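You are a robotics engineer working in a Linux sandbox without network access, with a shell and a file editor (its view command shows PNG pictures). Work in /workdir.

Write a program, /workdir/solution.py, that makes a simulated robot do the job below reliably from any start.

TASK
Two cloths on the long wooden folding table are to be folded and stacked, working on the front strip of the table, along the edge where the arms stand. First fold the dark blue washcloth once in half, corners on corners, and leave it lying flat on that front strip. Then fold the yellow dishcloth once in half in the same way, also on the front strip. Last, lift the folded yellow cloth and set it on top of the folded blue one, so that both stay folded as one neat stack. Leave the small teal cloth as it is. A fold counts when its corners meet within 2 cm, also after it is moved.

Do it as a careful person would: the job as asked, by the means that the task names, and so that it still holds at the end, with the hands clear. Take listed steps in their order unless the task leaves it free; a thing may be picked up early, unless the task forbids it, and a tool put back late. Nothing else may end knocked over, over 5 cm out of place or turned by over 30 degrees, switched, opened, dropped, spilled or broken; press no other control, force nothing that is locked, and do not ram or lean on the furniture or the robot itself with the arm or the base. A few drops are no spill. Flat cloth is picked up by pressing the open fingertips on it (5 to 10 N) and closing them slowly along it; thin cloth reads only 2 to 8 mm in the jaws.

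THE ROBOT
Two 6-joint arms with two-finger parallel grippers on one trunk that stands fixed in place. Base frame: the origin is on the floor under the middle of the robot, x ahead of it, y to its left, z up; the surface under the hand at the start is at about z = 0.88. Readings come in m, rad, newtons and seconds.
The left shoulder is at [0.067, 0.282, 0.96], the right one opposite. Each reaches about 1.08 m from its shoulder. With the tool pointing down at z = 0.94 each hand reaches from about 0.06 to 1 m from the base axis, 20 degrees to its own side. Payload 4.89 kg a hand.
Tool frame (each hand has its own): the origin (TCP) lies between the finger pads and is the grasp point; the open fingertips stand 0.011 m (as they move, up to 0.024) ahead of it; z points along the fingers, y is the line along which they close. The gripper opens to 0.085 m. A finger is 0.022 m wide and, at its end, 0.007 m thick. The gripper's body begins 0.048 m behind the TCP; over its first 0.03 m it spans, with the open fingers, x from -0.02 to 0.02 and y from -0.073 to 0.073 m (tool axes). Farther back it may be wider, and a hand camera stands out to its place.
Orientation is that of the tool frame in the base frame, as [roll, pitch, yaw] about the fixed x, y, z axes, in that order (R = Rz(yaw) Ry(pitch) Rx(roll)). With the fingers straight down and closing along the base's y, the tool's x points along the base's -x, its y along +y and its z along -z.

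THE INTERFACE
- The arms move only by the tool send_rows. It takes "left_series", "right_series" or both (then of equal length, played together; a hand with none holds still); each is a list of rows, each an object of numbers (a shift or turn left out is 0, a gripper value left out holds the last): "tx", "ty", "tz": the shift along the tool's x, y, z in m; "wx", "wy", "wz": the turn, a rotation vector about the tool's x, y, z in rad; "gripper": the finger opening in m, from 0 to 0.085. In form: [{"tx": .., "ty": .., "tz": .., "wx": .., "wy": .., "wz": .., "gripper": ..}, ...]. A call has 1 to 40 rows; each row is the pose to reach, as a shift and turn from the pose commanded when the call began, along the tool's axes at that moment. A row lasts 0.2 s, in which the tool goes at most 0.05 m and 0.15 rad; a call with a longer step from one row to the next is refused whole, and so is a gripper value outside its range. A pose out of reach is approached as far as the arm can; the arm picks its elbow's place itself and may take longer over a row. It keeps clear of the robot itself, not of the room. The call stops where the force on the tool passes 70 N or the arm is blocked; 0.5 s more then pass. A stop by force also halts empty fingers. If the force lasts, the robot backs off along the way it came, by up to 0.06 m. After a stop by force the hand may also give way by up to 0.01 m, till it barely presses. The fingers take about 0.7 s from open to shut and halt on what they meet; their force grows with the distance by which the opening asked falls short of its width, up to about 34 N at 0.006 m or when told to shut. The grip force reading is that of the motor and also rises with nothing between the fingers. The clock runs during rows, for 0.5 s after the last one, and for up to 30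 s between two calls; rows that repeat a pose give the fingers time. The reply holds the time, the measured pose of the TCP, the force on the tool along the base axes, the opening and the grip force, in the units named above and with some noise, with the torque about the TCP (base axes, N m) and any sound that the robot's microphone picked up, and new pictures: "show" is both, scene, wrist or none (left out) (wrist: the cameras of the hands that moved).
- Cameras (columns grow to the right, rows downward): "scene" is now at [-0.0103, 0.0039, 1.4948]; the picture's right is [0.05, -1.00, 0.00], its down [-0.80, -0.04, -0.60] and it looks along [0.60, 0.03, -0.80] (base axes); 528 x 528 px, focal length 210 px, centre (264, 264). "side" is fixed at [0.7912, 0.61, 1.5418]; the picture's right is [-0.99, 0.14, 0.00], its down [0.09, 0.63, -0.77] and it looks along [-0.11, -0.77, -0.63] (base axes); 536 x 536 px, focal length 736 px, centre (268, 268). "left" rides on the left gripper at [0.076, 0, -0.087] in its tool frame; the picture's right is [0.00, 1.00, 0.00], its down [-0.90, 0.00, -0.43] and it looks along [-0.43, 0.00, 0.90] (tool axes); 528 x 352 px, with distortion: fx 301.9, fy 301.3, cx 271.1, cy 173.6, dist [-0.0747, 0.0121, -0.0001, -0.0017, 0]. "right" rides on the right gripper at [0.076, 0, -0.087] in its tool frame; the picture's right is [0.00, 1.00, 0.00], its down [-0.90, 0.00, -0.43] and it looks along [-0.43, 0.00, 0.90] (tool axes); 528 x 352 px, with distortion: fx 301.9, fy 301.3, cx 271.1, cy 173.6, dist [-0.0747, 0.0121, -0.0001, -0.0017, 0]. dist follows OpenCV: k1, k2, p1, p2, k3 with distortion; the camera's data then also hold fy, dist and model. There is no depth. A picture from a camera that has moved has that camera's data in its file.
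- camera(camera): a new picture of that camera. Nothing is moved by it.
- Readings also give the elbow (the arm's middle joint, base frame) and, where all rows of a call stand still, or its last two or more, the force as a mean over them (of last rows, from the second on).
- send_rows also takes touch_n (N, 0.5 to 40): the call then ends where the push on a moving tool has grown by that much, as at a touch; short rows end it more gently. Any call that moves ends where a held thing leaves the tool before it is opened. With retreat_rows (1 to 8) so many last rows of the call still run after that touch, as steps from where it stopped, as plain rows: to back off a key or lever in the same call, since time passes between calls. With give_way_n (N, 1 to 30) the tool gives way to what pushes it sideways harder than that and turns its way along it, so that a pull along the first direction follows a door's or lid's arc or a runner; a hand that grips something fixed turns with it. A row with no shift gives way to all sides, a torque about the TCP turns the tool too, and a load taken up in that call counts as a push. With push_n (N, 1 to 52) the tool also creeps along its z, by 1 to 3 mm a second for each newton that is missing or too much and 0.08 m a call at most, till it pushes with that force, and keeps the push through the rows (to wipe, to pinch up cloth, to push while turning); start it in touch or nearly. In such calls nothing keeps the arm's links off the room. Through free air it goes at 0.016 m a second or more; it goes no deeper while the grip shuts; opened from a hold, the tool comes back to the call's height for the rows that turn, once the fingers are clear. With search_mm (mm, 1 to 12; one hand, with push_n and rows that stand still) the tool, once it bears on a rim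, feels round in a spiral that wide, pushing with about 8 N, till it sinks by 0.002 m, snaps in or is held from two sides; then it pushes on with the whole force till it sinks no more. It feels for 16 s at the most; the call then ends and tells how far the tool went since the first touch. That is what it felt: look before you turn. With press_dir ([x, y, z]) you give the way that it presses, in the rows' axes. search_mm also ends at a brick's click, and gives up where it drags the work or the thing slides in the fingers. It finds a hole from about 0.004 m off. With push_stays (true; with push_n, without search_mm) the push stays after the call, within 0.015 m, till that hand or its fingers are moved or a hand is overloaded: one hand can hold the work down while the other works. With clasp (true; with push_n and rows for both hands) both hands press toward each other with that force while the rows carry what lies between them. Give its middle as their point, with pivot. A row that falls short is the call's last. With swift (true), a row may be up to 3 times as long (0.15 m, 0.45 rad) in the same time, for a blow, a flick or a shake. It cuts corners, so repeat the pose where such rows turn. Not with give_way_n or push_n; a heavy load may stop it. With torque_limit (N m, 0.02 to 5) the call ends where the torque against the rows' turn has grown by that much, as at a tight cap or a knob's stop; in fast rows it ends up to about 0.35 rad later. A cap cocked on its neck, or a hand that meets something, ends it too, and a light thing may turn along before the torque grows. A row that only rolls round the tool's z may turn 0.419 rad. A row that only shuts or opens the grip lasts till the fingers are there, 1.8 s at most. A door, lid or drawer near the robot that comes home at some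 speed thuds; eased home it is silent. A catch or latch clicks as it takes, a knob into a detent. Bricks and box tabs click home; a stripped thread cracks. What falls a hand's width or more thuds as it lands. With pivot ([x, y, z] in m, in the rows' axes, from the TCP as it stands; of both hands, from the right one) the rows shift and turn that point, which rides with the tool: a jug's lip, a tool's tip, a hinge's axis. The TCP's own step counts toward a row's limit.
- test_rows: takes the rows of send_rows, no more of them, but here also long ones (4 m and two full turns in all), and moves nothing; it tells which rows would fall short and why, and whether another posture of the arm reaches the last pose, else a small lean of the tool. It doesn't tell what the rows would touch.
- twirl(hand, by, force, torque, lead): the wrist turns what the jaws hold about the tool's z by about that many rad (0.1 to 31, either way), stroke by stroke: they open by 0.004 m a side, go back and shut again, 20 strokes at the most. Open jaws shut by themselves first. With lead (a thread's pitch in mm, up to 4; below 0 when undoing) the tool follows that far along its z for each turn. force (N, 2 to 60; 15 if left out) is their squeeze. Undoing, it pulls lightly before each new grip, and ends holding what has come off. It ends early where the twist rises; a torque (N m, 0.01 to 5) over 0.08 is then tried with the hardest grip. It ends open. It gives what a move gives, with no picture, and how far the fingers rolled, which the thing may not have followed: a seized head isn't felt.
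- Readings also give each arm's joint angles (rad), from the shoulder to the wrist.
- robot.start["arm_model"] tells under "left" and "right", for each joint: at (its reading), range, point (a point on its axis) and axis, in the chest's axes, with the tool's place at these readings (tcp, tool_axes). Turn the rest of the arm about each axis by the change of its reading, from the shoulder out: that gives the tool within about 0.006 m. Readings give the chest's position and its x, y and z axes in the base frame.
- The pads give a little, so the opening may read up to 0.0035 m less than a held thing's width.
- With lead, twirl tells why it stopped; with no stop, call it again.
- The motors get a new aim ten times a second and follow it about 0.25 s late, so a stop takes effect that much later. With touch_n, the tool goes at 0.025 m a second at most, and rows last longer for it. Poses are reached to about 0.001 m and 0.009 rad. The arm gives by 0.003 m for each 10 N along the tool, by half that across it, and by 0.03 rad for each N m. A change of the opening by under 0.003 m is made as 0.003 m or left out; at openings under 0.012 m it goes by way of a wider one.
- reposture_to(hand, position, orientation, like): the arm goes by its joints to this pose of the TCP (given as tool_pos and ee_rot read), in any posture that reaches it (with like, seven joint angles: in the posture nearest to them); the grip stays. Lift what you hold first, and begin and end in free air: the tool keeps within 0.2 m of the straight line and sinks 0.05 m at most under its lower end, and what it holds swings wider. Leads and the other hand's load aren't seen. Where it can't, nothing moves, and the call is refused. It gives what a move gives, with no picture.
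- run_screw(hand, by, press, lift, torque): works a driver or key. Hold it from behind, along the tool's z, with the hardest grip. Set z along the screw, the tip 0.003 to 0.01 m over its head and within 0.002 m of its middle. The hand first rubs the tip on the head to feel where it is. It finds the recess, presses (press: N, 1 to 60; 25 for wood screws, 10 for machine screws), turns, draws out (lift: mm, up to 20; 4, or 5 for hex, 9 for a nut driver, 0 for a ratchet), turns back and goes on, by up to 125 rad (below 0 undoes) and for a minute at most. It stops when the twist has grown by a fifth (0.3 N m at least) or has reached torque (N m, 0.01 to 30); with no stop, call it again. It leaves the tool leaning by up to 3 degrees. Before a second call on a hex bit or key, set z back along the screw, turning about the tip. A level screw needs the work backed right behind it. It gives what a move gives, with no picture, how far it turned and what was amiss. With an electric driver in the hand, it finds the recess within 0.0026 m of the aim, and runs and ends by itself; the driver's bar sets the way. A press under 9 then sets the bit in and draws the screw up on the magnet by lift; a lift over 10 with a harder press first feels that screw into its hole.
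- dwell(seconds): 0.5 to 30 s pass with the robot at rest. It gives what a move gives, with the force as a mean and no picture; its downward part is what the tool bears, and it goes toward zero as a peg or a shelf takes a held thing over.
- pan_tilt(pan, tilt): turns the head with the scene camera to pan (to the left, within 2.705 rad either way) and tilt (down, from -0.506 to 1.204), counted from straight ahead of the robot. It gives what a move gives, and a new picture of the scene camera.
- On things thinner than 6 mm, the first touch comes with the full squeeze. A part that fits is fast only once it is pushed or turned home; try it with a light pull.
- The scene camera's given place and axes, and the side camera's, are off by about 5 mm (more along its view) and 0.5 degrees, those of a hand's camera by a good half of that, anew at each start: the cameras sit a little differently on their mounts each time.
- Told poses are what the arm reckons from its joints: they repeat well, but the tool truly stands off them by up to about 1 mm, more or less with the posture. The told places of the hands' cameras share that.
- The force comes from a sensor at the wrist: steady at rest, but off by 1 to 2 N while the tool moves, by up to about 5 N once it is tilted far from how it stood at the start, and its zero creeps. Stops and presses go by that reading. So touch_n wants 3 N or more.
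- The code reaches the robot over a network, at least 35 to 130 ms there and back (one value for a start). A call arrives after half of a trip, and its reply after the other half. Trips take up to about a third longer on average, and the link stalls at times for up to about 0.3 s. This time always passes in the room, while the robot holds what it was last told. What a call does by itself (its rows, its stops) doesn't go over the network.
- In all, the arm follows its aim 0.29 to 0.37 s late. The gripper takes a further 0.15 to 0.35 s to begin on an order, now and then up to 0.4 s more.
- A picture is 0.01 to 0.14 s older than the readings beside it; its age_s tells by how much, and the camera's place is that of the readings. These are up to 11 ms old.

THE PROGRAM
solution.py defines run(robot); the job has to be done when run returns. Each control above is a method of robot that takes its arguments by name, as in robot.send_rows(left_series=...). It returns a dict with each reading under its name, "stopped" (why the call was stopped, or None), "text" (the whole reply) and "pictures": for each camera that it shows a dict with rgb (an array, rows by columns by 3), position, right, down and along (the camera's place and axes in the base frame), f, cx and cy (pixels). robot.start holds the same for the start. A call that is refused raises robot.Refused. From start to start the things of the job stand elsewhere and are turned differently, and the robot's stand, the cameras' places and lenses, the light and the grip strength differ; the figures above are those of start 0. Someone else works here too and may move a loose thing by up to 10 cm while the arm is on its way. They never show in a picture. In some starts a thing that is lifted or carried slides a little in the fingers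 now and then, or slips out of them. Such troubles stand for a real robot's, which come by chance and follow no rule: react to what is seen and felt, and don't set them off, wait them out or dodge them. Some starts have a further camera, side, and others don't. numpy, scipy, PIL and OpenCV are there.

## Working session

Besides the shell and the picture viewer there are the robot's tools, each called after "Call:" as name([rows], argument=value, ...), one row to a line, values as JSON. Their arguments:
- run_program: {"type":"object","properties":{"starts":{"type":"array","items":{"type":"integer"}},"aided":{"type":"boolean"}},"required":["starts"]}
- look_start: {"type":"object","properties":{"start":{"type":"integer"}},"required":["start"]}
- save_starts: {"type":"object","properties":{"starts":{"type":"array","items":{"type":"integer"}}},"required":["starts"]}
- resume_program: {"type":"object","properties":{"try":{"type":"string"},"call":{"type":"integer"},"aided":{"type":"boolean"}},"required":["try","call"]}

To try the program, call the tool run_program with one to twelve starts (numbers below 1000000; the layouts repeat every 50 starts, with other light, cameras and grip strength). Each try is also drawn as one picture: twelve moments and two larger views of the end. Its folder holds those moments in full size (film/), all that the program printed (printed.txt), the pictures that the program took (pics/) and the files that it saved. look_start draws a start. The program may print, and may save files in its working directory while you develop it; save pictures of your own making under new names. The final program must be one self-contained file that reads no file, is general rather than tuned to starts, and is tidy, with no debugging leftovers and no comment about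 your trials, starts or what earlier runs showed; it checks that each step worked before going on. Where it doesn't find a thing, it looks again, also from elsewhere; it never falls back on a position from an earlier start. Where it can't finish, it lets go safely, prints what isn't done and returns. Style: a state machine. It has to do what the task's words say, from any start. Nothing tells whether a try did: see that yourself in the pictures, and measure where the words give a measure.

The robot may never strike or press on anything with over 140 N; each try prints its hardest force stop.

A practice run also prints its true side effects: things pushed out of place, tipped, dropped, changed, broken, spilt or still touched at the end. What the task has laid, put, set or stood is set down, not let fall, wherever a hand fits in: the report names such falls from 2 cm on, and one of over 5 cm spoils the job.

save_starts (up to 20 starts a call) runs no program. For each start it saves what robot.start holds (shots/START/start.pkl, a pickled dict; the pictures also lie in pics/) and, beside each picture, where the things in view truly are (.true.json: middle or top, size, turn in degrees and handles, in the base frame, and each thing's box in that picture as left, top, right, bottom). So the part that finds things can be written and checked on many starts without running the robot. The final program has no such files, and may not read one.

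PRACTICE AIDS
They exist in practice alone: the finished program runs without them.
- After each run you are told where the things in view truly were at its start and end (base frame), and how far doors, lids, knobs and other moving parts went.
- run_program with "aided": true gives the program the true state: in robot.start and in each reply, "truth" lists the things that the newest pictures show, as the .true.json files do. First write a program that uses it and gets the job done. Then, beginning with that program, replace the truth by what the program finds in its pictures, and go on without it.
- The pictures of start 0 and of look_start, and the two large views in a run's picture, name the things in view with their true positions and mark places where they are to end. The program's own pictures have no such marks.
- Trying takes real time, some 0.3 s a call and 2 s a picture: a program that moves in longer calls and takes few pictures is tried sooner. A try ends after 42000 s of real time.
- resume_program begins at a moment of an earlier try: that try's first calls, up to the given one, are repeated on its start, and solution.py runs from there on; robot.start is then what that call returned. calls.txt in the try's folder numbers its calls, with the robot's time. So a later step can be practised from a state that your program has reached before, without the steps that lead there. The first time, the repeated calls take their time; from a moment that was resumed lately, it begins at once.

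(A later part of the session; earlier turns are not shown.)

Call:
run_program(starts=[20,21,22,23,24,25,26,27,28,29,30,31])

```text
start 20: the program ran to its end; ended at 112 s after 76 calls; force stops 0; side effects: none; picture: runs/027_start20/film.png
truly, at the start (base frame, m): blue washcloth middle [0.628, 0.038, 0.883], its own corners [[0.521, 0.135, 0.883], [0.529, -0.063, 0.883], [0.728, -0.055, 0.884], [0.72, 0.142, 0.884]], 100% lying open; folding table front top [0.595, 0.04, 0.88], turned -90.0 degrees; yellow dishcloth middle [0.628, -0.262, 0.881], its own corners [[0.534, -0.168, 0.881], [0.521, -0.336, 0.881], [0.717, -0.352, 0.883], [0.731, -0.185, 0.881]], 100% lying open; stain brush middle [0.62, 0.24, 0.897], turned -80.0 degrees; sponge middle [0.62, 0.37, 0.896]; dosing cup middle [0.73, 0.41, 0.91], turned -90.0 degrees; kitchen scale tare button middle [0.764, -0.385, 0.899], slid to -0.0 (shut 0.0, open 0.002); sock drawer middle [0.697, -0.18, 0.75], slid to -0.0 (shut 0.0, open 0.336); kitchen scale middle [0.85, -0.33, 0.889], turned -90.0 degrees; brass door key middle [0.885, 0.245, 0.881], turned -70.0 degrees; stain kit drawer middle [0.697, 0.26, 0.75], slid to 0.0 (shut 0.0, open 0.336)
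truly, at the end (base frame, m): blue washcloth middle [0.572, 0.037, 0.886], its own corners [[0.524, 0.135, 0.883], [0.533, -0.062, 0.883], [0.525, -0.059, 0.894], [0.523, 0.137, 0.895]], 55% lying open; folding table front top [0.595, 0.04, 0.88], turned -90.0 degrees; yellow dishcloth middle [0.575, 0.035, 0.896], its own corners [[0.529, 0.114, 0.893], [0.548, -0.052, 0.893], [0.54, -0.043, 0.9], [0.535, 0.12, 0.904]], 44% lying open; stain brush middle [0.62, 0.24, 0.897], turned -80.0 degrees; sponge middle [0.62, 0.37, 0.896]; dosing cup middle [0.73, 0.41, 0.91], turned -90.0 degrees; kitchen scale tare button middle [0.764, -0.385, 0.899], slid to -0.0 (shut 0.0, open 0.002); kitchen scale middle [0.85, -0.33, 0.889], turned -90.0 degrees; stain kit drawer middle [0.697, 0.26, 0.75], slid to 0.0 (shut 0.0, open 0.336); sock drawer middle [0.697, -0.18, 0.75], slid to -0.0 (shut 0.0, open 0.336); brass door key middle [0.885, 0.245, 0.881], turned -70.0 degrees
truly, parts that move: kitchen scale tare button slides from 0 (shut) to 2 (open) mm: -0 at the start, -0 to -0 on the way, -0 at the end; sock drawer slides from 0 (shut) to 336 (open) mm: -0 at the start, -0 to -0 on the way, -0 at the end; stain kit drawer slides from 0 (shut) to 336 (open) mm: 0 at the start, 0 to 0 on the way, 0 at the end; clothes peg leg turns from 0 (shut) to 22 (open) degrees: -0 at the start, -0 to -0 on the way, -0 at the end; clothes peg leg turns from 0 (shut) to 22 (open) degrees: -0 at the start, -0 to -0 on the way, -0 at the end; clothes peg leg turns from 0 (shut) to 22 (open) degrees: -0 at the start, -0 to -0 on the way, -0 at the end; spare pacs drawer slides from 0 (shut) to 336 (open) mm: 0 at the start, 0 to 0 on the way, 0 at the end; clothes peg leg turns from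 0 (shut) to 22 (open) degrees: -0 at the start, -0 to -0 on the way, -0 at the end

start 21: the program ran to its end; ended at 108 s after 76 calls; force stops 0; side effects: none; picture: runs/027_start21/film.png
truly, at the start (base frame, m): blue washcloth middle [0.528, 0.038, 0.883], its own corners [[0.421, 0.135, 0.883], [0.429, -0.063, 0.883], [0.628, -0.055, 0.884], [0.62, 0.142, 0.884]], 100% lying open; folding table front top [0.495, 0.04, 0.88], turned -90.0 degrees; yellow dishcloth middle [0.528, -0.262, 0.881], its own corners [[0.434, -0.168, 0.881], [0.421, -0.336, 0.881], [0.617, -0.352, 0.883], [0.631, -0.185, 0.881]], 100% lying open; stain brush middle [0.599, 0.24, 0.897], turned -80.0 degrees; kitchen scale tare button middle [0.664, -0.385, 0.899], slid to -0.0 (shut 0.0, open 0.002); sponge middle [0.599, 0.37, 0.896]; kitchen scale middle [0.75, -0.33, 0.889], turned -90.0 degrees; dosing cup middle [0.709, 0.41, 0.91], turned -90.0 degrees; brass door key middle [0.785, 0.245, 0.881], turned -70.0 degrees; sock drawer middle [0.597, -0.18, 0.75], slid to -0.0 (shut 0.0, open 0.336); stain kit drawer middle [0.597, 0.26, 0.75], slid to 0.0 (shut 0.0, open 0.336)
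truly, at the end (base frame, m): blue washcloth middle [0.473, 0.036, 0.886], its own corners [[0.424, 0.135, 0.883], [0.43, -0.062, 0.883], [0.424, -0.058, 0.893], [0.426, 0.136, 0.891]], 53% lying open; folding table front top [0.495, 0.04, 0.88], turned -90.0 degrees; yellow dishcloth middle [0.474, 0.035, 0.896], its own corners [[0.431, 0.117, 0.895], [0.441, -0.05, 0.893], [0.44, -0.046, 0.903], [0.437, 0.118, 0.904]], 45% lying open; stain brush middle [0.599, 0.24, 0.897], turned -80.0 degrees; sponge middle [0.599, 0.37, 0.896]; kitchen scale tare button middle [0.664, -0.385, 0.899], slid to -0.0 (shut 0.0, open 0.002); kitchen scale middle [0.75, -0.33, 0.889], turned -90.0 degrees; dosing cup middle [0.709, 0.41, 0.91], turned -90.0 degrees; brass door key middle [0.785, 0.245, 0.881], turned -70.0 degrees; stain kit drawer middle [0.597, 0.26, 0.75], slid to 0.0 (shut 0.0, open 0.336); sock drawer middle [0.597, -0.18, 0.75], slid to -0.0 (shut 0.0, open 0.336)
truly, parts that move: kitchen scale tare button slides from 0 (shut) to 2 (open) mm: -0 at the start, -0 to -0 on the way, -0 at the end; sock drawer slides from 0 (shut) to 336 (open) mm: -0 at the start, -0 to -0 on the way, -0 at the end; stain kit drawer slides from 0 (shut) to 336 (open) mm: 0 at the start, 0 to 0 on the way, 0 at the end; clothes peg leg turns from 0 (shut) to 22 (open) degrees: -0 at the start, -0 to -0 on the way, -0 at the end; clothes peg leg turns from 0 (shut) to 22 (open) degrees: -0 at the start, -0 to -0 on the way, -0 at the end; spare pacs drawer slides from 0 (shut) to 336 (open) mm: 0 at the start, 0 to 0 on the way, 0 at the end; clothes peg leg turns from 0 (shut) to 22 (open) degrees: -0 at the start, -0 to -0 on the way, -0 at the end; clothes peg leg turns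 from 0 (shut) to 22 (open) degrees: -0 at the start, -0 to -0 on the way, -0 at the end

start 22: the program ran to its end; ended at 117 s after 81 calls; force stops 0; side effects: none; picture: runs/027_start22/film.png
truly, at the start (base frame, m): blue washcloth middle [0.578, 0.038, 0.883], its own corners [[0.471, 0.135, 0.883], [0.479, -0.063, 0.883], [0.678, -0.055, 0.884], [0.67, 0.142, 0.884]], 100% lying open; folding table front top [0.545, 0.04, 0.88], turned -90.0 degrees; yellow dishcloth middle [0.578, -0.262, 0.881], its own corners [[0.484, -0.168, 0.881], [0.471, -0.336, 0.881], [0.667, -0.352, 0.883], [0.681, -0.185, 0.881]], 100% lying open; dosing cup middle [0.655, 0.41, 0.91], turned -90.0 degrees; sponge middle [0.545, 0.37, 0.896]; kitchen scale tare button middle [0.714, -0.385, 0.899], slid to -0.0 (shut 0.0, open 0.002); stain brush middle [0.545, 0.24, 0.897], turned -80.0 degrees; kitchen scale middle [0.8, -0.33, 0.889], turned -90.0 degrees; brass door key middle [0.835, 0.245, 0.881], turned -70.0 degrees; teal baby washcloth middle [0.749, 0.577, 0.883], its own corners [[0.677, 0.649, 0.884], [0.679, 0.511, 0.883], [0.816, 0.508, 0.885], [0.815, 0.646, 0.883]], 100% lying open; stain kit drawer middle [0.647, 0.26, 0.75], slid to 0.0 (shut 0.0, open 0.336); sock drawer middle [0.647, -0.18, 0.75], slid to -0.0 (shut 0.0, open 0.336); catch jug middle [0.947, 0.55, 0.928], turned -90.0 degrees; hand crank washer lid middle [0.891, -0.62, 1.056], turned to -0.0 degrees (shut 0.0, open 105.0); detergent pump middle [1.067, 0.34, 1.046], slid to -0.0 (shut 0.0, open 0.018); clothes peg leg middle [0.983, -0.301, 0.889], turned to -0.0 degrees (shut 0.0, open 22.0)
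truly, at the end (base frame, m): blue washcloth middle [0.526, 0.036, 0.886], its own corners [[0.477, 0.136, 0.883], [0.481, -0.062, 0.883], [0.481, -0.058, 0.894], [0.481, 0.137, 0.891]], 54% lying open; folding table front top [0.545, 0.04, 0.88], turned -90.0 degrees; yellow dishcloth middle [0.524, 0.035, 0.897], its own corners [[0.488, 0.119, 0.894], [0.495, -0.049, 0.892], [0.481, -0.047, 0.902], [0.484, 0.119, 0.902]], 43% lying open; stain brush middle [0.545, 0.24, 0.897], turned -80.0 degrees; sponge middle [0.545, 0.37, 0.896]; dosing cup middle [0.655, 0.41, 0.91], turned -90.0 degrees; kitchen scale tare button middle [0.714, -0.385, 0.899], slid to -0.0 (shut 0.0, open 0.002); kitchen scale middle [0.8, -0.33, 0.889], turned -90.0 degrees; brass door key middle [0.835, 0.245, 0.881], turned -70.0 degrees; sock drawer middle [0.647, -0.18, 0.75], slid to -0.0 (shut 0.0, open 0.336); stain kit drawer middle [0.647, 0.26, 0.75], slid to 0.0 (shut 0.0, open 0.336)
truly, parts that move: kitchen scale tare button slides from 0 (shut) to 2 (open) mm: -0 at the start, -0 to -0 on the way, -0 at the end; stain kit drawer slides from 0 (shut) to 336 (open) mm: 0 at the start, 0 to 0 on the way, 0 at the end; sock drawer slides from 0 (shut) to 336 (open) mm: -0 at the start, -0 to -0 on the way, -0 at the end; hand crank washer lid turns from 0 (shut) to 105 (open) degrees: -0 at the start, -0 to -0 on the way, -0 at the end; detergent pump slides from 0 (shut) to 18 (open) mm: -0 at the start, -0 to -0 on the way, -0 at the end; clothes peg leg turns from 0 (shut) to 22 (open) degrees: -0 at the start, -0 to -0 on the way, -0 at the end; clothes peg leg turns from 0 (shut) to 22 (open) degrees: -0 at the start, -0 to -0 on the way, -0 at the end; clothes peg leg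 turns from 0 (shut) to 22 (open) degrees: -0 at the start, -0 to -0 on the way, -0 at the end

start 23: the program ran to its end; ended at 117 s after 80 calls; force stops 0; side effects: none; picture: runs/027_start23/film.png
truly, at the start (base frame, m): blue washcloth middle [0.578, 0.088, 0.883], its own corners [[0.471, 0.185, 0.883], [0.479, -0.013, 0.883], [0.678, -0.005, 0.884], [0.67, 0.192, 0.884]], 100% lying open; folding table front top [0.545, 0.09, 0.88], turned -90.0 degrees; yellow dishcloth middle [0.578, -0.212, 0.881], its own corners [[0.484, -0.118, 0.881], [0.471, -0.286, 0.881], [0.667, -0.302, 0.883], [0.681, -0.135, 0.881]], 100% lying open; stain brush middle [0.545, 0.29, 0.897], turned -80.0 degrees; sponge middle [0.545, 0.42, 0.896]; dosing cup middle [0.655, 0.46, 0.91], turned -90.0 degrees; kitchen scale tare button middle [0.714, -0.335, 0.899], slid to -0.0 (shut 0.0, open 0.002); brass door key middle [0.835, 0.295, 0.881], turned -70.0 degrees; stain kit drawer middle [0.647, 0.31, 0.75], slid to 0.0 (shut 0.0, open 0.336); kitchen scale middle [0.8, -0.28, 0.889], turned -90.0 degrees; sock drawer middle [0.647, -0.13, 0.75], slid to -0.0 (shut 0.0, open 0.336)
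truly, at the end (base frame, m): blue washcloth middle [0.522, 0.087, 0.886], its own corners [[0.474, 0.185, 0.883], [0.482, -0.012, 0.883], [0.476, -0.01, 0.894], [0.472, 0.186, 0.895]], 55% lying open; folding table front top [0.545, 0.09, 0.88], turned -90.0 degrees; yellow dishcloth middle [0.517, 0.083, 0.897], its own corners [[0.471, 0.162, 0.895], [0.497, -0.004, 0.893], [0.488, 0.001, 0.902], [0.476, 0.164, 0.905]], 42% lying open; stain brush middle [0.545, 0.29, 0.897], turned -80.0 degrees; kitchen scale tare button middle [0.714, -0.335, 0.899], slid to -0.0 (shut 0.0, open 0.002); sponge middle [0.545, 0.42, 0.896]; dosing cup middle [0.655, 0.46, 0.91], turned -90.0 degrees; kitchen scale middle [0.8, -0.28, 0.889], turned -90.0 degrees; brass door key middle [0.835, 0.295, 0.881], turned -70.0 degrees; stain kit drawer middle [0.647, 0.31, 0.75], slid to 0.0 (shut 0.0, open 0.336); sock drawer middle [0.647, -0.13, 0.75], slid to -0.0 (shut 0.0, open 0.336)
truly, parts that move: kitchen scale tare button slides from 0 (shut) to 2 (open) mm: -0 at the start, -0 to -0 on the way, -0 at the end; stain kit drawer slides from 0 (shut) to 336 (open) mm: 0 at the start, 0 to 0 on the way, 0 at the end; sock drawer slides from 0 (shut) to 336 (open) mm: -0 at the start, -0 to -0 on the way, -0 at the end; clothes peg leg turns from 0 (shut) to 22 (open) degrees: -0 at the start, -0 to -0 on the way, -0 at the end; clothes peg leg turns from 0 (shut) to 22 (open) degrees: -0 at the start, -0 to -0 on the way, -0 at the end; clothes peg leg turns from 0 (shut) to 22 (open) degrees: -0 at the start, -0 to -0 on the way, -0 at the end; spare pacs drawer slides from 0 (shut) to 336 (open) mm: 0 at the start, 0 to 0 on the way, 0 at the end; clothes peg leg turns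 from 0 (shut) to 22 (open) degrees: -0 at the start, -0 to -0 on the way, -0 at the end

start 24: the program ran to its end; ended at 108 s after 76 calls; force stops 0; side effects: none; picture: runs/027_start24/film.png
truly, at the start (base frame, m): blue washcloth middle [0.628, 0.038, 0.883], its own corners [[0.521, 0.135, 0.883], [0.529, -0.063, 0.883], [0.728, -0.055, 0.884], [0.72, 0.142, 0.884]], 100% lying open; folding table front top [0.595, 0.04, 0.88], turned -90.0 degrees; yellow dishcloth middle [0.628, -0.262, 0.881], its own corners [[0.534, -0.168, 0.881], [0.521, -0.336, 0.881], [0.717, -0.352, 0.883], [0.731, -0.185, 0.881]], 100% lying open; stain brush middle [0.809, 0.24, 0.897], turned -80.0 degrees; sponge middle [0.809, 0.37, 0.896]; stain kit drawer middle [0.697, 0.26, 0.75], slid to 0.0 (shut 0.0, open 0.336); brass door key middle [0.885, 0.245, 0.881], turned -70.0 degrees; sock drawer middle [0.697, -0.18, 0.75], slid to -0.0 (shut 0.0, open 0.336); kitchen scale middle [0.85, -0.33, 0.889], turned -90.0 degrees
truly, at the end (base frame, m): blue washcloth middle [0.573, 0.038, 0.886], its own corners [[0.524, 0.135, 0.883], [0.534, -0.063, 0.883], [0.526, -0.058, 0.895], [0.524, 0.139, 0.894]], 55% lying open; folding table front top [0.595, 0.04, 0.88], turned -90.0 degrees; yellow dishcloth middle [0.578, 0.037, 0.896], its own corners [[0.536, 0.121, 0.892], [0.543, -0.047, 0.892], [0.543, -0.044, 0.901], [0.54, 0.12, 0.902]], 45% lying open; stain brush middle [0.809, 0.24, 0.897], turned -80.0 degrees; sponge middle [0.809, 0.37, 0.896]; kitchen scale middle [0.85, -0.33, 0.889], turned -90.0 degrees; sock drawer middle [0.697, -0.18, 0.75], slid to -0.0 (shut 0.0, open 0.336); stain kit drawer middle [0.697, 0.26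, 0.75], slid to 0.0 (shut 0.0, open 0.336); brass door key middle [0.885, 0.245, 0.881], turned -70.0 degrees
truly, parts that move: stain kit drawer slides from 0 (shut) to 336 (open) mm: 0 at the start, 0 to 0 on the way, 0 at the end; sock drawer slides from 0 (shut) to 336 (open) mm: -0 at the start, -0 to -0 on the way, -0 at the end; clothes peg leg turns from 0 (shut) to 22 (open) degrees: -0 at the start, -0 to -0 on the way, -0 at the end; clothes peg leg turns from 0 (shut) to 22 (open) degrees: -0 at the start, -0 to -0 on the way, -0 at the end; clothes peg leg turns from 0 (shut) to 22 (open) degrees: -0 at the start, -0 to -0 on the way, -0 at the end; clothes peg leg turns from 0 (shut) to 22 (open) degrees: -0 at the start, -0 to -0 on the way, -0 at the end; spare pacs drawer slides from 0 (shut) to 336 (open) mm: 0 at the start, 0 to 0 on the way, 0 at the end; clothes peg leg turns from 0 (shut) to 22 (open) degrees: -0 at the start, -0 to -0 on the way, -0 at the end

start 25: the program ran to its end; ended at 129 s after 83 calls; force stops 0; side effects: none; picture: runs/027_start25/film.png
truly, at the start (base frame, m): blue washcloth middle [0.578, 0.038, 0.883], its own corners [[0.471, 0.135, 0.883], [0.479, -0.063, 0.883], [0.678, -0.055, 0.884], [0.67, 0.142, 0.884]], 100% lying open; folding table front top [0.545, 0.04, 0.88], turned -90.0 degrees; yellow dishcloth middle [0.578, -0.262, 0.881], its own corners [[0.484, -0.168, 0.881], [0.471, -0.336, 0.881], [0.667, -0.352, 0.883], [0.681, -0.185, 0.881]], 100% lying open; stain brush middle [0.538, 0.24, 0.897], turned -80.0 degrees; sponge middle [0.538, 0.37, 0.896]; dosing cup middle [0.648, 0.41, 0.91], turned -90.0 degrees; kitchen scale tare button middle [0.714,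 -0.385, 0.899], slid to -0.0 (shut 0.0, open 0.002); kitchen scale middle [0.8, -0.33, 0.889], turned -90.0 degrees; sock drawer middle [0.647, -0.18, 0.75], slid to -0.0 (shut 0.0, open 0.336); stain kit drawer middle [0.647, 0.26, 0.75], slid to 0.0 (shut 0.0, open 0.336); brass door key middle [0.835, 0.245, 0.881], turned -70.0 degrees
truly, at the end (base frame, m): blue washcloth middle [0.524, 0.037, 0.886], its own corners [[0.475, 0.136, 0.883], [0.481, -0.061, 0.883], [0.479, -0.06, 0.894], [0.475, 0.135, 0.89]], 54% lying open; folding table front top [0.545, 0.04, 0.88], turned -90.0 degrees; yellow dishcloth middle [0.521, 0.037, 0.896], its own corners [[0.479, 0.119, 0.893], [0.496, -0.048, 0.893], [0.489, -0.045, 0.902], [0.478, 0.119, 0.902]], 45% lying open; stain brush middle [0.538, 0.24, 0.897], turned -80.0 degrees; sponge middle [0.538, 0.37, 0.896]; dosing cup middle [0.648, 0.41, 0.91], turned -90.0 degrees; kitchen scale tare button middle [0.714, -0.385, 0.899], slid to -0.0 (shut 0.0, open 0.002); kitchen scale middle [0.8, -0.33, 0.889], turned -90.0 degrees; brass door key middle [0.835, 0.245, 0.881], turned -70.0 degrees; stain kit drawer middle [0.647, 0.26, 0.75], slid to 0.0 (shut 0.0, open 0.336); sock drawer middle [0.647, -0.18, 0.75], slid to -0.0 (shut 0.0, open 0.336)
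truly, parts that move: kitchen scale tare button slides from 0 (shut) to 2 (open) mm: -0 at the start, -0 to -0 on the way, -0 at the end; sock drawer slides from 0 (shut) to 336 (open) mm: -0 at the start, -0 to -0 on the way, -0 at the end; stain kit drawer slides from 0 (shut) to 336 (open) mm: 0 at the start, 0 to 0 on the way, 0 at the end; clothes peg leg turns from 0 (shut) to 22 (open) degrees: -0 at the start, -0 to -0 on the way, -0 at the end; clothes peg leg turns from 0 (shut) to 22 (open) degrees: -0 at the start, -0 to -0 on the way, -0 at the end; spare pacs drawer slides from 0 (shut) to 336 (open) mm: 0 at the start, 0 to 0 on the way, 0 at the end; clothes peg leg turns from 0 (shut) to 22 (open) degrees: -0 at the start, -0 to -0 on the way, -0 at the end; clothes peg leg turns from 0 (shut) to 22 (open) degrees: -0 at the start, -0 to -0 on the way, -0 at the end

start 26: the program ran to its end; ended at 112 s after 76 calls; force stops 0; side effects: none; picture: runs/027_start26/film.png
truly, at the start (base frame, m): blue washcloth middle [0.578, 0.038, 0.883], its own corners [[0.471, 0.135, 0.883], [0.479, -0.063, 0.883], [0.678, -0.055, 0.884], [0.67, 0.142, 0.884]], 100% lying open; folding table front top [0.545, 0.04, 0.88], turned -90.0 degrees; yellow dishcloth middle [0.578, -0.262, 0.881], its own corners [[0.484, -0.168, 0.881], [0.471, -0.336, 0.881], [0.667, -0.352, 0.883], [0.681, -0.185, 0.881]], 100% lying open; stain brush middle [0.549, 0.24, 0.897], turned -80.0 degrees; sponge middle [0.549, 0.37, 0.896]; kitchen scale tare button middle [0.714, -0.385, 0.899], slid to -0.0 (shut 0.0, open 0.002); dosing cup middle [0.659, 0.41, 0.91], turned -90.0 degrees; kitchen scale middle [0.8, -0.33, 0.889], turned -90.0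 degrees; sock drawer middle [0.647, -0.18, 0.75], slid to -0.0 (shut 0.0, open 0.336); brass door key middle [0.835, 0.245, 0.881], turned -70.0 degrees; stain kit drawer middle [0.647, 0.26, 0.75], slid to 0.0 (shut 0.0, open 0.336)
truly, at the end (base frame, m): blue washcloth middle [0.524, 0.037, 0.886], its own corners [[0.474, 0.134, 0.883], [0.483, -0.063, 0.883], [0.479, -0.06, 0.896], [0.477, 0.137, 0.894]], 53% lying open; folding table front top [0.545, 0.04, 0.88], turned -90.0 degrees; yellow dishcloth middle [0.531, 0.036, 0.897], its own corners [[0.488, 0.119, 0.892], [0.499, -0.048, 0.893], [0.498, -0.045, 0.901], [0.488, 0.119, 0.902]], 43% lying open; stain brush middle [0.549, 0.24, 0.897], turned -80.0 degrees; sponge middle [0.549, 0.37, 0.896]; dosing cup middle [0.659, 0.41, 0.91], turned -90.0 degrees; kitchen scale tare button middle [0.714, -0.385, 0.899], slid to -0.0 (shut 0.0, open 0.002); kitchen scale middle [0.8, -0.33, 0.889], turned -90.0 degrees; brass door key middle [0.835, 0.245, 0.881], turned -70.0 degrees; stain kit drawer middle [0.647, 0.26, 0.75], slid to 0.0 (shut 0.0, open 0.336); sock drawer middle [0.647, -0.18, 0.75], slid to -0.0 (shut 0.0, open 0.336)
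truly, parts that move: kitchen scale tare button slides from 0 (shut) to 2 (open) mm: -0 at the start, -0 to -0 on the way, -0 at the end; sock drawer slides from 0 (shut) to 336 (open) mm: -0 at the start, -0 to -0 on the way, -0 at the end; stain kit drawer slides from 0 (shut) to 336 (open) mm: 0 at the start, 0 to 0 on the way, 0 at the end; clothes peg leg turns from 0 (shut) to 22 (open) degrees: -0 at the start, -0 to -0 on the way, -0 at the end; clothes peg leg turns from 0 (shut) to 22 (open) degrees: -0 at the start, -0 to -0 on the way, -0 at the end; clothes peg leg turns from 0 (shut) to 22 (open) degrees: -0 at the start, -0 to -0 on the way, -0 at the end; spare pacs drawer slides from 0 (shut) to 336 (open) mm: 0 at the start, 0 to 0 on the way, 0 at the end; hand crank washer lid turns from 0 (shut) to 105 (open) degrees: -0 at the start, -0 to -0 on the way, -0 at the end

start 27: the program ran to its end; ended at 118 s after 81 calls; force stops 0; side effects: none; picture: runs/027_start27/film.png
truly, at the start (base frame, m): blue washcloth middle [0.578, 0.038, 0.883], its own corners [[0.471, 0.135, 0.883], [0.479, -0.063, 0.883], [0.678, -0.055, 0.884], [0.67, 0.142, 0.884]], 100% lying open; folding table front top [0.545, 0.04, 0.88], turned -90.0 degrees; yellow dishcloth middle [0.578, -0.262, 0.881], its own corners [[0.484, -0.168, 0.881], [0.471, -0.336, 0.881], [0.667, -0.352, 0.883], [0.681, -0.185, 0.881]], 100% lying open; stain brush middle [0.659, 0.24, 0.897], turned -80.0 degrees; sponge middle [0.659, 0.37, 0.896]; dosing cup middle [0.769, 0.41, 0.91], turned -90.0 degrees; brass door key middle [0.835, 0.245, 0.881], turned -70.0 degrees; kitchen scale tare button middle [0.714, -0.385, 0.899], slid to -0.0 (shut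 0.0, open 0.002); stain kit drawer middle [0.647, 0.26, 0.75], slid to 0.0 (shut 0.0, open 0.336); kitchen scale middle [0.8, -0.33, 0.889], turned -90.0 degrees; teal baby washcloth middle [0.749, 0.577, 0.883], its own corners [[0.677, 0.649, 0.884], [0.679, 0.511, 0.883], [0.816, 0.508, 0.885], [0.815, 0.646, 0.883]], 100% lying open; sock drawer middle [0.647, -0.18, 0.75], slid to -0.0 (shut 0.0, open 0.336)
truly, at the end (base frame, m): blue washcloth middle [0.523, 0.037, 0.886], its own corners [[0.475, 0.135, 0.883], [0.483, -0.062, 0.883], [0.476, -0.06, 0.894], [0.475, 0.136, 0.895]], 55% lying open; folding table front top [0.545, 0.04, 0.88], turned -90.0 degrees; yellow dishcloth middle [0.52, 0.037, 0.896], its own corners [[0.48, 0.121, 0.894], [0.485, -0.046, 0.893], [0.478, -0.044, 0.899], [0.483, 0.121, 0.903]], 45% lying open; stain brush middle [0.659, 0.24, 0.897], turned -80.0 degrees; sponge middle [0.659, 0.37, 0.896]; kitchen scale tare button middle [0.714, -0.385, 0.899], slid to -0.0 (shut 0.0, open 0.002); kitchen scale middle [0.8, -0.33, 0.889], turned -90.0 degrees; dosing cup middle [0.769, 0.41, 0.91], turned -90.0 degrees; brass door key middle [0.835, 0.245, 0.881], turned -70.0 degrees; sock drawer middle [0.647, -0.18, 0.75], slid to -0.0 (shut 0.0, open 0.336); stain kit drawer middle [0.647, 0.26, 0.75], slid to 0.0 (shut 0.0, open 0.336)
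truly, parts that move: kitchen scale tare button slides from 0 (shut) to 2 (open) mm: -0 at the start, -0 to -0 on the way, -0 at the end; stain kit drawer slides from 0 (shut) to 336 (open) mm: 0 at the start, 0 to 0 on the way, 0 at the end; sock drawer slides from 0 (shut) to 336 (open) mm: -0 at the start, -0 to -0 on the way, -0 at the end; clothes peg leg turns from 0 (shut) to 22 (open) degrees: -0 at the start, -0 to -0 on the way, -0 at the end; clothes peg leg turns from 0 (shut) to 22 (open) degrees: -0 at the start, -0 to -0 on the way, -0 at the end; spare pacs drawer slides from 0 (shut) to 336 (open) mm: 0 at the start, 0 to 0 on the way, 0 at the end; clothes peg leg turns from 0 (shut) to 22 (open) degrees: -0 at the start, -0 to -0 on the way, -0 at the end; clothes peg leg turns from 0 (shut) to 22 (open) degrees: -0 at the start, -0 to -0 on the way, -0 at the end

start 28: the program ran to its end; ended at 112 s after 76 calls; force stops 0; side effects: none; picture: runs/027_start28/film.png
truly, at the start (base frame, m): blue washcloth middle [0.578, -0.012, 0.883], its own corners [[0.471, 0.085, 0.883], [0.479, -0.113, 0.883], [0.678, -0.105, 0.884], [0.67, 0.092, 0.884]], 100% lying open; folding table front top [0.545, -0.01, 0.88], turned -90.0 degrees; yellow dishcloth middle [0.578, -0.312, 0.881], its own corners [[0.484, -0.218, 0.881], [0.471, -0.386, 0.881], [0.667, -0.402, 0.883], [0.681, -0.235, 0.881]], 100% lying open; stain brush middle [0.654, 0.19, 0.897], turned -80.0 degrees; kitchen scale tare button middle [0.714, -0.435, 0.899], slid to -0.0 (shut 0.0, open 0.002); kitchen scale middle [0.8, -0.38, 0.889], turned -90.0 degrees; sponge middle [0.654, 0.32, 0.896]; sock drawer middle [0.647, -0.23, 0.75], slid to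 -0.0 (shut 0.0, open 0.336); dosing cup middle [0.764, 0.36, 0.91], turned -90.0 degrees; brass door key middle [0.835, 0.195, 0.881], turned -70.0 degrees; stain kit drawer middle [0.647, 0.21, 0.75], slid to 0.0 (shut 0.0, open 0.336); clothes peg middle [0.985, -0.272, 0.889], turned 0.0 degrees; clothes peg leg middle [0.983, -0.283, 0.889], turned to -0.0 degrees (shut 0.0, open 22.0); clothes peg leg middle [0.983, -0.249, 0.889], turned to -0.0 degrees (shut 0.0, open 22.0); clothes peg middle [0.985, -0.238, 0.889], turned 0.0 degrees; clothes peg middle [0.985, -0.306, 0.889], turned 0.0 degrees
truly, at the end (base frame, m): blue washcloth middle [0.525, -0.013, 0.886], its own corners [[0.475, 0.085, 0.883], [0.481, -0.112, 0.883], [0.478, -0.109, 0.895], [0.479, 0.087, 0.892]], 54% lying open; folding table front top [0.545, -0.01, 0.88], turned -90.0 degrees; yellow dishcloth middle [0.528, -0.015, 0.896], its own corners [[0.483, 0.068, 0.894], [0.495, -0.099, 0.893], [0.493, -0.096, 0.901], [0.49, 0.068, 0.903]], 45% lying open; stain brush middle [0.654, 0.19, 0.897], turned -80.0 degrees; sponge middle [0.654, 0.32, 0.896]; dosing cup middle [0.764, 0.36, 0.91], turned -90.0 degrees; kitchen scale tare button middle [0.714, -0.435, 0.899], slid to -0.0 (shut 0.0, open 0.002); brass door key middle [0.835, 0.195, 0.881], turned -70.0 degrees; kitchen scale middle [0.8, -0.38, 0.889], turned -90.0 degrees; sock drawer middle [0.647, -0.23, 0.75], slid to -0.0 (shut 0.0, open 0.336); stain kit drawer middle [0.647, 0.21, 0.75], slid to 0.0 (shut 0.0, open 0.336); teal baby washcloth middle [0.749, 0.527, 0.883], its own corners [[0.677, 0.599, 0.884], [0.679, 0.461, 0.883], [0.816, 0.458, 0.885], [0.815, 0.596, 0.883]], 100% lying open
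truly, parts that move: kitchen scale tare button slides from 0 (shut) to 2 (open) mm: -0 at the start, -0 to -0 on the way, -0 at the end; sock drawer slides from 0 (shut) to 336 (open) mm: -0 at the start, -0 to -0 on the way, -0 at the end; stain kit drawer slides from 0 (shut) to 336 (open) mm: 0 at the start, 0 to 0 on the way, 0 at the end; clothes peg leg turns from 0 (shut) to 22 (open) degrees: -0 at the start, -0 to -0 on the way, -0 at the end; clothes peg leg turns from 0 (shut) to 22 (open) degrees: -0 at the start, -0 to -0 on the way, -0 at the end; clothes peg leg turns from 0 (shut) to 22 (open) degrees: -0 at the start, -0 to -0 on the way, -0 at the end; clothes peg leg turns from 0 (shut) to 22 (open) degrees: -0 at the start, -0 to -0 on the way, -0 at the end; spare pacs drawer slides from 0 (shut) to 336 (open) mm: 0 at the start, 0 to 0 on the way, 0 at the end

start 29: the program ran to its end; ended at 114 s after 81 calls; force stops 0; side effects: none; picture: runs/027_start29/film.png
truly, at the start (base frame, m): blue washcloth middle [0.628, 0.038, 0.883], its own corners [[0.521, 0.135, 0.883], [0.529, -0.063, 0.883], [0.728, -0.055, 0.884], [0.72, 0.142, 0.884]], 100% lying open; folding table front top [0.595, 0.04, 0.88], turned -90.0 degrees; yellow dishcloth middle [0.628, -0.262, 0.881], its own corners [[0.534, -0.168, 0.881], [0.521, -0.336, 0.881], [0.717, -0.352, 0.883], [0.731, -0.185, 0.881]], 100% lying open; stain brush middle [0.652, 0.24, 0.897], turned -80.0 degrees; sponge middle [0.652, 0.37, 0.896]; kitchen scale tare button middle [0.764, -0.385, 0.899], slid to -0.0 (shut 0.0, open 0.002); dosing cup middle [0.762, 0.41, 0.91], turned -90.0 degrees; sock drawer middle [0.697, -0.18, 0.75], slid to -0.0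 (shut 0.0, open 0.336); kitchen scale middle [0.85, -0.33, 0.889], turned -90.0 degrees; stain kit drawer middle [0.697, 0.26, 0.75], slid to 0.0 (shut 0.0, open 0.336)
truly, at the end (base frame, m): blue washcloth middle [0.572, 0.035, 0.886], its own corners [[0.522, 0.133, 0.883], [0.528, -0.064, 0.883], [0.527, -0.061, 0.894], [0.526, 0.134, 0.891]], 53% lying open; folding table front top [0.595, 0.04, 0.88], turned -90.0 degrees; yellow dishcloth middle [0.568, 0.036, 0.896], its own corners [[0.516, 0.115, 0.891], [0.54, -0.051, 0.892], [0.536, -0.047, 0.902], [0.529, 0.118, 0.903]], 45% lying open; stain brush middle [0.652, 0.24, 0.897], turned -80.0 degrees; sponge middle [0.652, 0.37, 0.896]; kitchen scale tare button middle [0.764, -0.385, 0.899], slid to -0.0 (shut 0.0, open 0.002); dosing cup middle [0.762, 0.41, 0.91], turned -90.0 degrees; kitchen scale middle [0.85, -0.33, 0.889], turned -90.0 degrees; stain kit drawer middle [0.697, 0.26, 0.75], slid to 0.0 (shut 0.0, open 0.336); sock drawer middle [0.697, -0.18, 0.75], slid to -0.0 (shut 0.0, open 0.336); brass door key middle [0.885, 0.245, 0.881], turned -70.0 degrees
truly, parts that move: kitchen scale tare button slides from 0 (shut) to 2 (open) mm: -0 at the start, -0 to -0 on the way, -0 at the end; sock drawer slides from 0 (shut) to 336 (open) mm: -0 at the start, -0 to -0 on the way, -0 at the end; stain kit drawer slides from 0 (shut) to 336 (open) mm: 0 at the start, 0 to 0 on the way, 0 at the end; clothes peg leg turns from 0 (shut) to 22 (open) degrees: -0 at the start, -0 to -0 on the way, -0 at the end; clothes peg leg turns from 0 (shut) to 22 (open) degrees: -0 at the start, -0 to -0 on the way, -0 at the end; clothes peg leg turns from 0 (shut) to 22 (open) degrees: -0 at the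 start, -0 to -0 on the way, -0 at the end; spare pacs drawer slides from 0 (shut) to 336 (open) mm: 0 at the start, 0 to 0 on the way, 0 at the end; clothes peg leg turns from 0 (shut) to 22 (open) degrees: -0 at the start, -0 to -0 on the way, -0 at the end

start 30: the program ran to its end; ended at 108 s after 76 calls; force stops 0; side effects: none; picture: runs/027_start30/film.png
truly, at the start (base frame, m): blue washcloth middle [0.578, 0.038, 0.883], its own corners [[0.471, 0.135, 0.883], [0.479, -0.063, 0.883], [0.678, -0.055, 0.884], [0.67, 0.142, 0.884]], 100% lying open; folding table front top [0.545, 0.04, 0.88], turned -90.0 degrees; yellow dishcloth middle [0.578, -0.262, 0.881], its own corners [[0.484, -0.168, 0.881], [0.471, -0.336, 0.881], [0.667, -0.352, 0.883], [0.681, -0.185, 0.881]], 100% lying open; stain brush middle [0.595, 0.24, 0.897], turned -80.0 degrees; sponge middle [0.595, 0.37, 0.896]; kitchen scale tare button middle [0.714, -0.385, 0.899], slid to -0.0 (shut 0.0, open 0.002); dosing cup middle [0.705, 0.41, 0.91], turned -90.0 degrees; kitchen scale middle [0.8, -0.33, 0.889], turned -90.0 degrees; brass door key middle [0.835, 0.245, 0.881], turned -70.0 degrees; stain kit drawer middle [0.647, 0.26, 0.75], slid to 0.0 (shut 0.0, open 0.336); hand crank washer lid middle [0.891, -0.62, 1.056], turned to -0.0 degrees (shut 0.0, open 105.0); sock drawer middle [0.647, -0.18, 0.75], slid to -0.0 (shut 0.0, open 0.336)
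truly, at the end (base frame, m): blue washcloth middle [0.526, 0.036, 0.886], its own corners [[0.477, 0.136, 0.883], [0.479, -0.062, 0.883], [0.481, -0.06, 0.895], [0.483, 0.136, 0.892]], 53% lying open; folding table front top [0.545, 0.04, 0.88], turned -90.0 degrees; yellow dishcloth middle [0.529, 0.035, 0.897], its own corners [[0.484, 0.117, 0.893], [0.5, -0.05, 0.892], [0.496, -0.046, 0.9], [0.491, 0.118, 0.904]], 46% lying open; stain brush middle [0.595, 0.24, 0.897], turned -80.0 degrees; sponge middle [0.595, 0.37, 0.896]; kitchen scale tare button middle [0.714, -0.385, 0.899], slid to -0.0 (shut 0.0, open 0.002); dosing cup middle [0.705, 0.41, 0.91], turned -90.0 degrees; kitchen scale middle [0.8, -0.33, 0.889], turned -90.0 degrees; brass door key middle [0.835, 0.245, 0.881], turned -70.0 degrees; stain kit drawer middle [0.647, 0.26, 0.75], slid to 0.0 (shut 0.0, open 0.336); sock drawer middle [0.647, -0.18, 0.75], slid to -0.0 (shut 0.0, open 0.336)
truly, parts that move: kitchen scale tare button slides from 0 (shut) to 2 (open) mm: -0 at the start, -0 to -0 on the way, -0 at the end; stain kit drawer slides from 0 (shut) to 336 (open) mm: 0 at the start, 0 to 0 on the way, 0 at the end; hand crank washer lid turns from 0 (shut) to 105 (open) degrees: -0 at the start, -0 to -0 on the way, -0 at the end; sock drawer slides from 0 (shut) to 336 (open) mm: -0 at the start, -0 to -0 on the way, -0 at the end; clothes peg leg turns from 0 (shut) to 22 (open) degrees: -0 at the start, -0 to -0 on the way, -0 at the end; clothes peg leg turns from 0 (shut) to 22 (open) degrees: -0 at the start, -0 to -0 on the way, -0 at the end; clothes peg leg turns from 0 (shut) to 22 (open) degrees: -0 at the start, -0 to -0 on the way, -0 at the end; spare pacs drawer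 slides from 0 (shut) to 336 (open) mm: 0 at the start, 0 to 0 on the way, 0 at the end

start 31: the program ran to its end; ended at 118 s after 77 calls; force stops 0; side effects: none; picture: runs/027_start31/film.png
truly, at the start (base frame, m): blue washcloth middle [0.528, 0.038, 0.883], its own corners [[0.421, 0.135, 0.883], [0.429, -0.063, 0.883], [0.628, -0.055, 0.884], [0.62, 0.142, 0.884]], 100% lying open; folding table front top [0.495, 0.04, 0.88], turned -90.0 degrees; yellow dishcloth middle [0.528, -0.262, 0.881], its own corners [[0.434, -0.168, 0.881], [0.421, -0.336, 0.881], [0.617, -0.352, 0.883], [0.631, -0.185, 0.881]], 100% lying open; kitchen scale tare button middle [0.664, -0.385, 0.899], slid to -0.0 (shut 0.0, open 0.002); stain brush middle [0.578, 0.24, 0.897], turned -80.0 degrees; kitchen scale middle [0.75, -0.33, 0.889], turned -90.0 degrees; sponge middle [0.578, 0.37, 0.896]; dosing cup middle [0.688, 0.41, 0.91], turned -90.0 degrees; brass door key middle [0.785, 0.245, 0.881], turned -70.0 degrees; sock drawer middle [0.597, -0.18, 0.75], slid to -0.0 (shut 0.0, open 0.336); clothes peg middle [0.935, -0.29, 0.889], turned 0.0 degrees; clothes peg leg middle [0.933, -0.301, 0.889], turned to -0.0 degrees (shut 0.0, open 22.0); clothes peg leg middle [0.933, -0.267, 0.889], turned to -0.0 degrees (shut 0.0, open 22.0); clothes peg middle [0.935, -0.256, 0.889], turned 0.0 degrees; clothes peg leg middle [0.933, -0.233, 0.889], turned to -0.0 degrees (shut 0.0, open 22.0); clothes peg middle [0.935, -0.222, 0.889], turned 0.0 degrees
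truly, at the end (base frame, m): blue washcloth middle [0.474, 0.036, 0.886], its own corners [[0.422, 0.135, 0.883], [0.43, -0.063, 0.883], [0.43, -0.06, 0.895], [0.426, 0.135, 0.892]], 54% lying open; folding table front top [0.495, 0.04, 0.88], turned -90.0 degrees; yellow dishcloth middle [0.481, 0.037, 0.897], its own corners [[0.44, 0.12, 0.894], [0.448, -0.047, 0.892], [0.438, -0.045, 0.898], [0.445, 0.119, 0.903]], 44% lying open; stain brush middle [0.578, 0.24, 0.897], turned -80.0 degrees; sponge middle [0.578, 0.37, 0.896]; kitchen scale tare button middle [0.664, -0.385, 0.899], slid to -0.0 (shut 0.0, open 0.002); dosing cup middle [0.688, 0.41, 0.91], turned -90.0 degrees; kitchen scale middle [0.75, -0.33, 0.889], turned -90.0 degrees; brass door key middle [0.785, 0.245, 0.881], turned -70.0 degrees; sock drawer middle [0.597, -0.18, 0.75], slid to -0.0 (shut 0.0, open 0.336); stain kit drawer middle [0.597, 0.26, 0.75], slid to 0.0 (shut 0.0, open 0.336)
truly, parts that move: kitchen scale tare button slides from 0 (shut) to 2 (open) mm: -0 at the start, -0 to -0 on the way, -0 at the end; sock drawer slides from 0 (shut) to 336 (open) mm: -0 at the start, -0 to -0 on the way, -0 at the end; clothes peg leg turns from 0 (shut) to 22 (open) degrees: -0 at the start, -0 to -0 on the way, -0 at the end; clothes peg leg turns from 0 (shut) to 22 (open) degrees: -0 at the start, -0 to -0 on the way, -0 at the end; clothes peg leg turns from 0 (shut) to 22 (open) degrees: -0 at the start, -0 to -0 on the way, -0 at the end; stain kit drawer slides from 0 (shut) to 336 (open) mm: 0 at the start, 0 to 0 on the way, 0 at the end; spare pacs drawer slides from 0 (shut) to 336 (open) mm: 0 at the start, 0 to 0 on the way, 0 at the end; hand crank washer lid turns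 from 0 (shut) to 105 (open) degrees: -0 at the start, -0 to -0 on the way, -0 at the end
```

```bash
cd /workdir; cmp solution.py dev/sol.py && echo same; wc -l solution.py; ls runs | tail -20; ls runs/027_start25; cat runs/027_start25/calls.txt; cat runs/027_start25/printed.txt
```

```text
same
709 solution.py
025_start5
025_start6
025_start7
026_start0
026_start1
026_start2
026_start4
026_start5
027_start20
027_start21
027_start22
027_start23
027_start24
027_start25
027_start26
027_start27
027_start28
027_start29
027_start30
027_start31
calls.txt
film
film.png
pics
printed.txt
solution.py
1 3.6 s send_rows
2 3.7 s camera
3 6.1 s send_rows
4 6.2 s camera
5 6.3 s camera
6 8.1 s send_rows
7 8.2 s camera
8 8.3 s camera
9 9.7 s send_rows
10 11.6 s send_rows
11 13.3 s send_rows
12 15.2 s send_rows
13 17.4 s send_rows
14 19.9 s send_rows
15 24.8 s send_rows
16 26.4 s send_rows
17 28.8 s send_rows
18 30.0 s send_rows
19 31.8 s send_rows
20 33.4 s send_rows
21 33.5 s camera
22 33.6 s camera
23 35.6 s send_rows
24 35.7 s camera
25 39.0 s send_rows
26 40.7 s send_rows
27 42.5 s send_rows
28 44.3 s send_rows
29 46.1 s send_rows
30 47.3 s send_rows
31 48.7 s send_rows
32 50.3 s send_rows
33 50.4 s camera
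34 54.0 s send_rows
35 54.1 s camera
36 54.2 s camera
37 55.9 s send_rows
38 56.0 s camera
39 56.1 s camera
40 57.6 s send_rows
41 59.4 s send_rows
42 61.2 s send_rows
43 63.0 s send_rows
44 65.3 s send_rows
45 67.1 s send_rows
46 71.9 s send_rows
47 73.5 s send_rows
48 75.9 s send_rows
49 77.1 s send_rows
50 78.9 s send_rows
51 80.7 s send_rows
52 80.8 s camera
53 80.9 s camera
54 84.0 s send_rows
55 84.1 s camera
56 87.5 s send_rows
57 87.6 s camera
58 87.7 s camera
59 89.3 s send_rows
60 89.4 s camera
61 89.5 s camera
62 91.0 s send_rows
63 92.8 s send_rows
64 94.6 s send_rows
65 97.2 s send_rows
66 99.0 s send_rows
67 100.4 s send_rows
68 102.1 s send_rows
69 104.6 s send_rows
70 106.2 s send_rows
71 108.0 s send_rows
72 111.6 s send_rows
73 114.4 s send_rows
74 114.5 s camera
75 114.6 s camera
76 116.5 s send_rows
77 121.1 s send_rows
78 122.9 s send_rows
79 124.7 s send_rows
80 126.5 s send_rows
81 126.6 s camera
82 126.7 s camera
83 128.8 s send_rows
```

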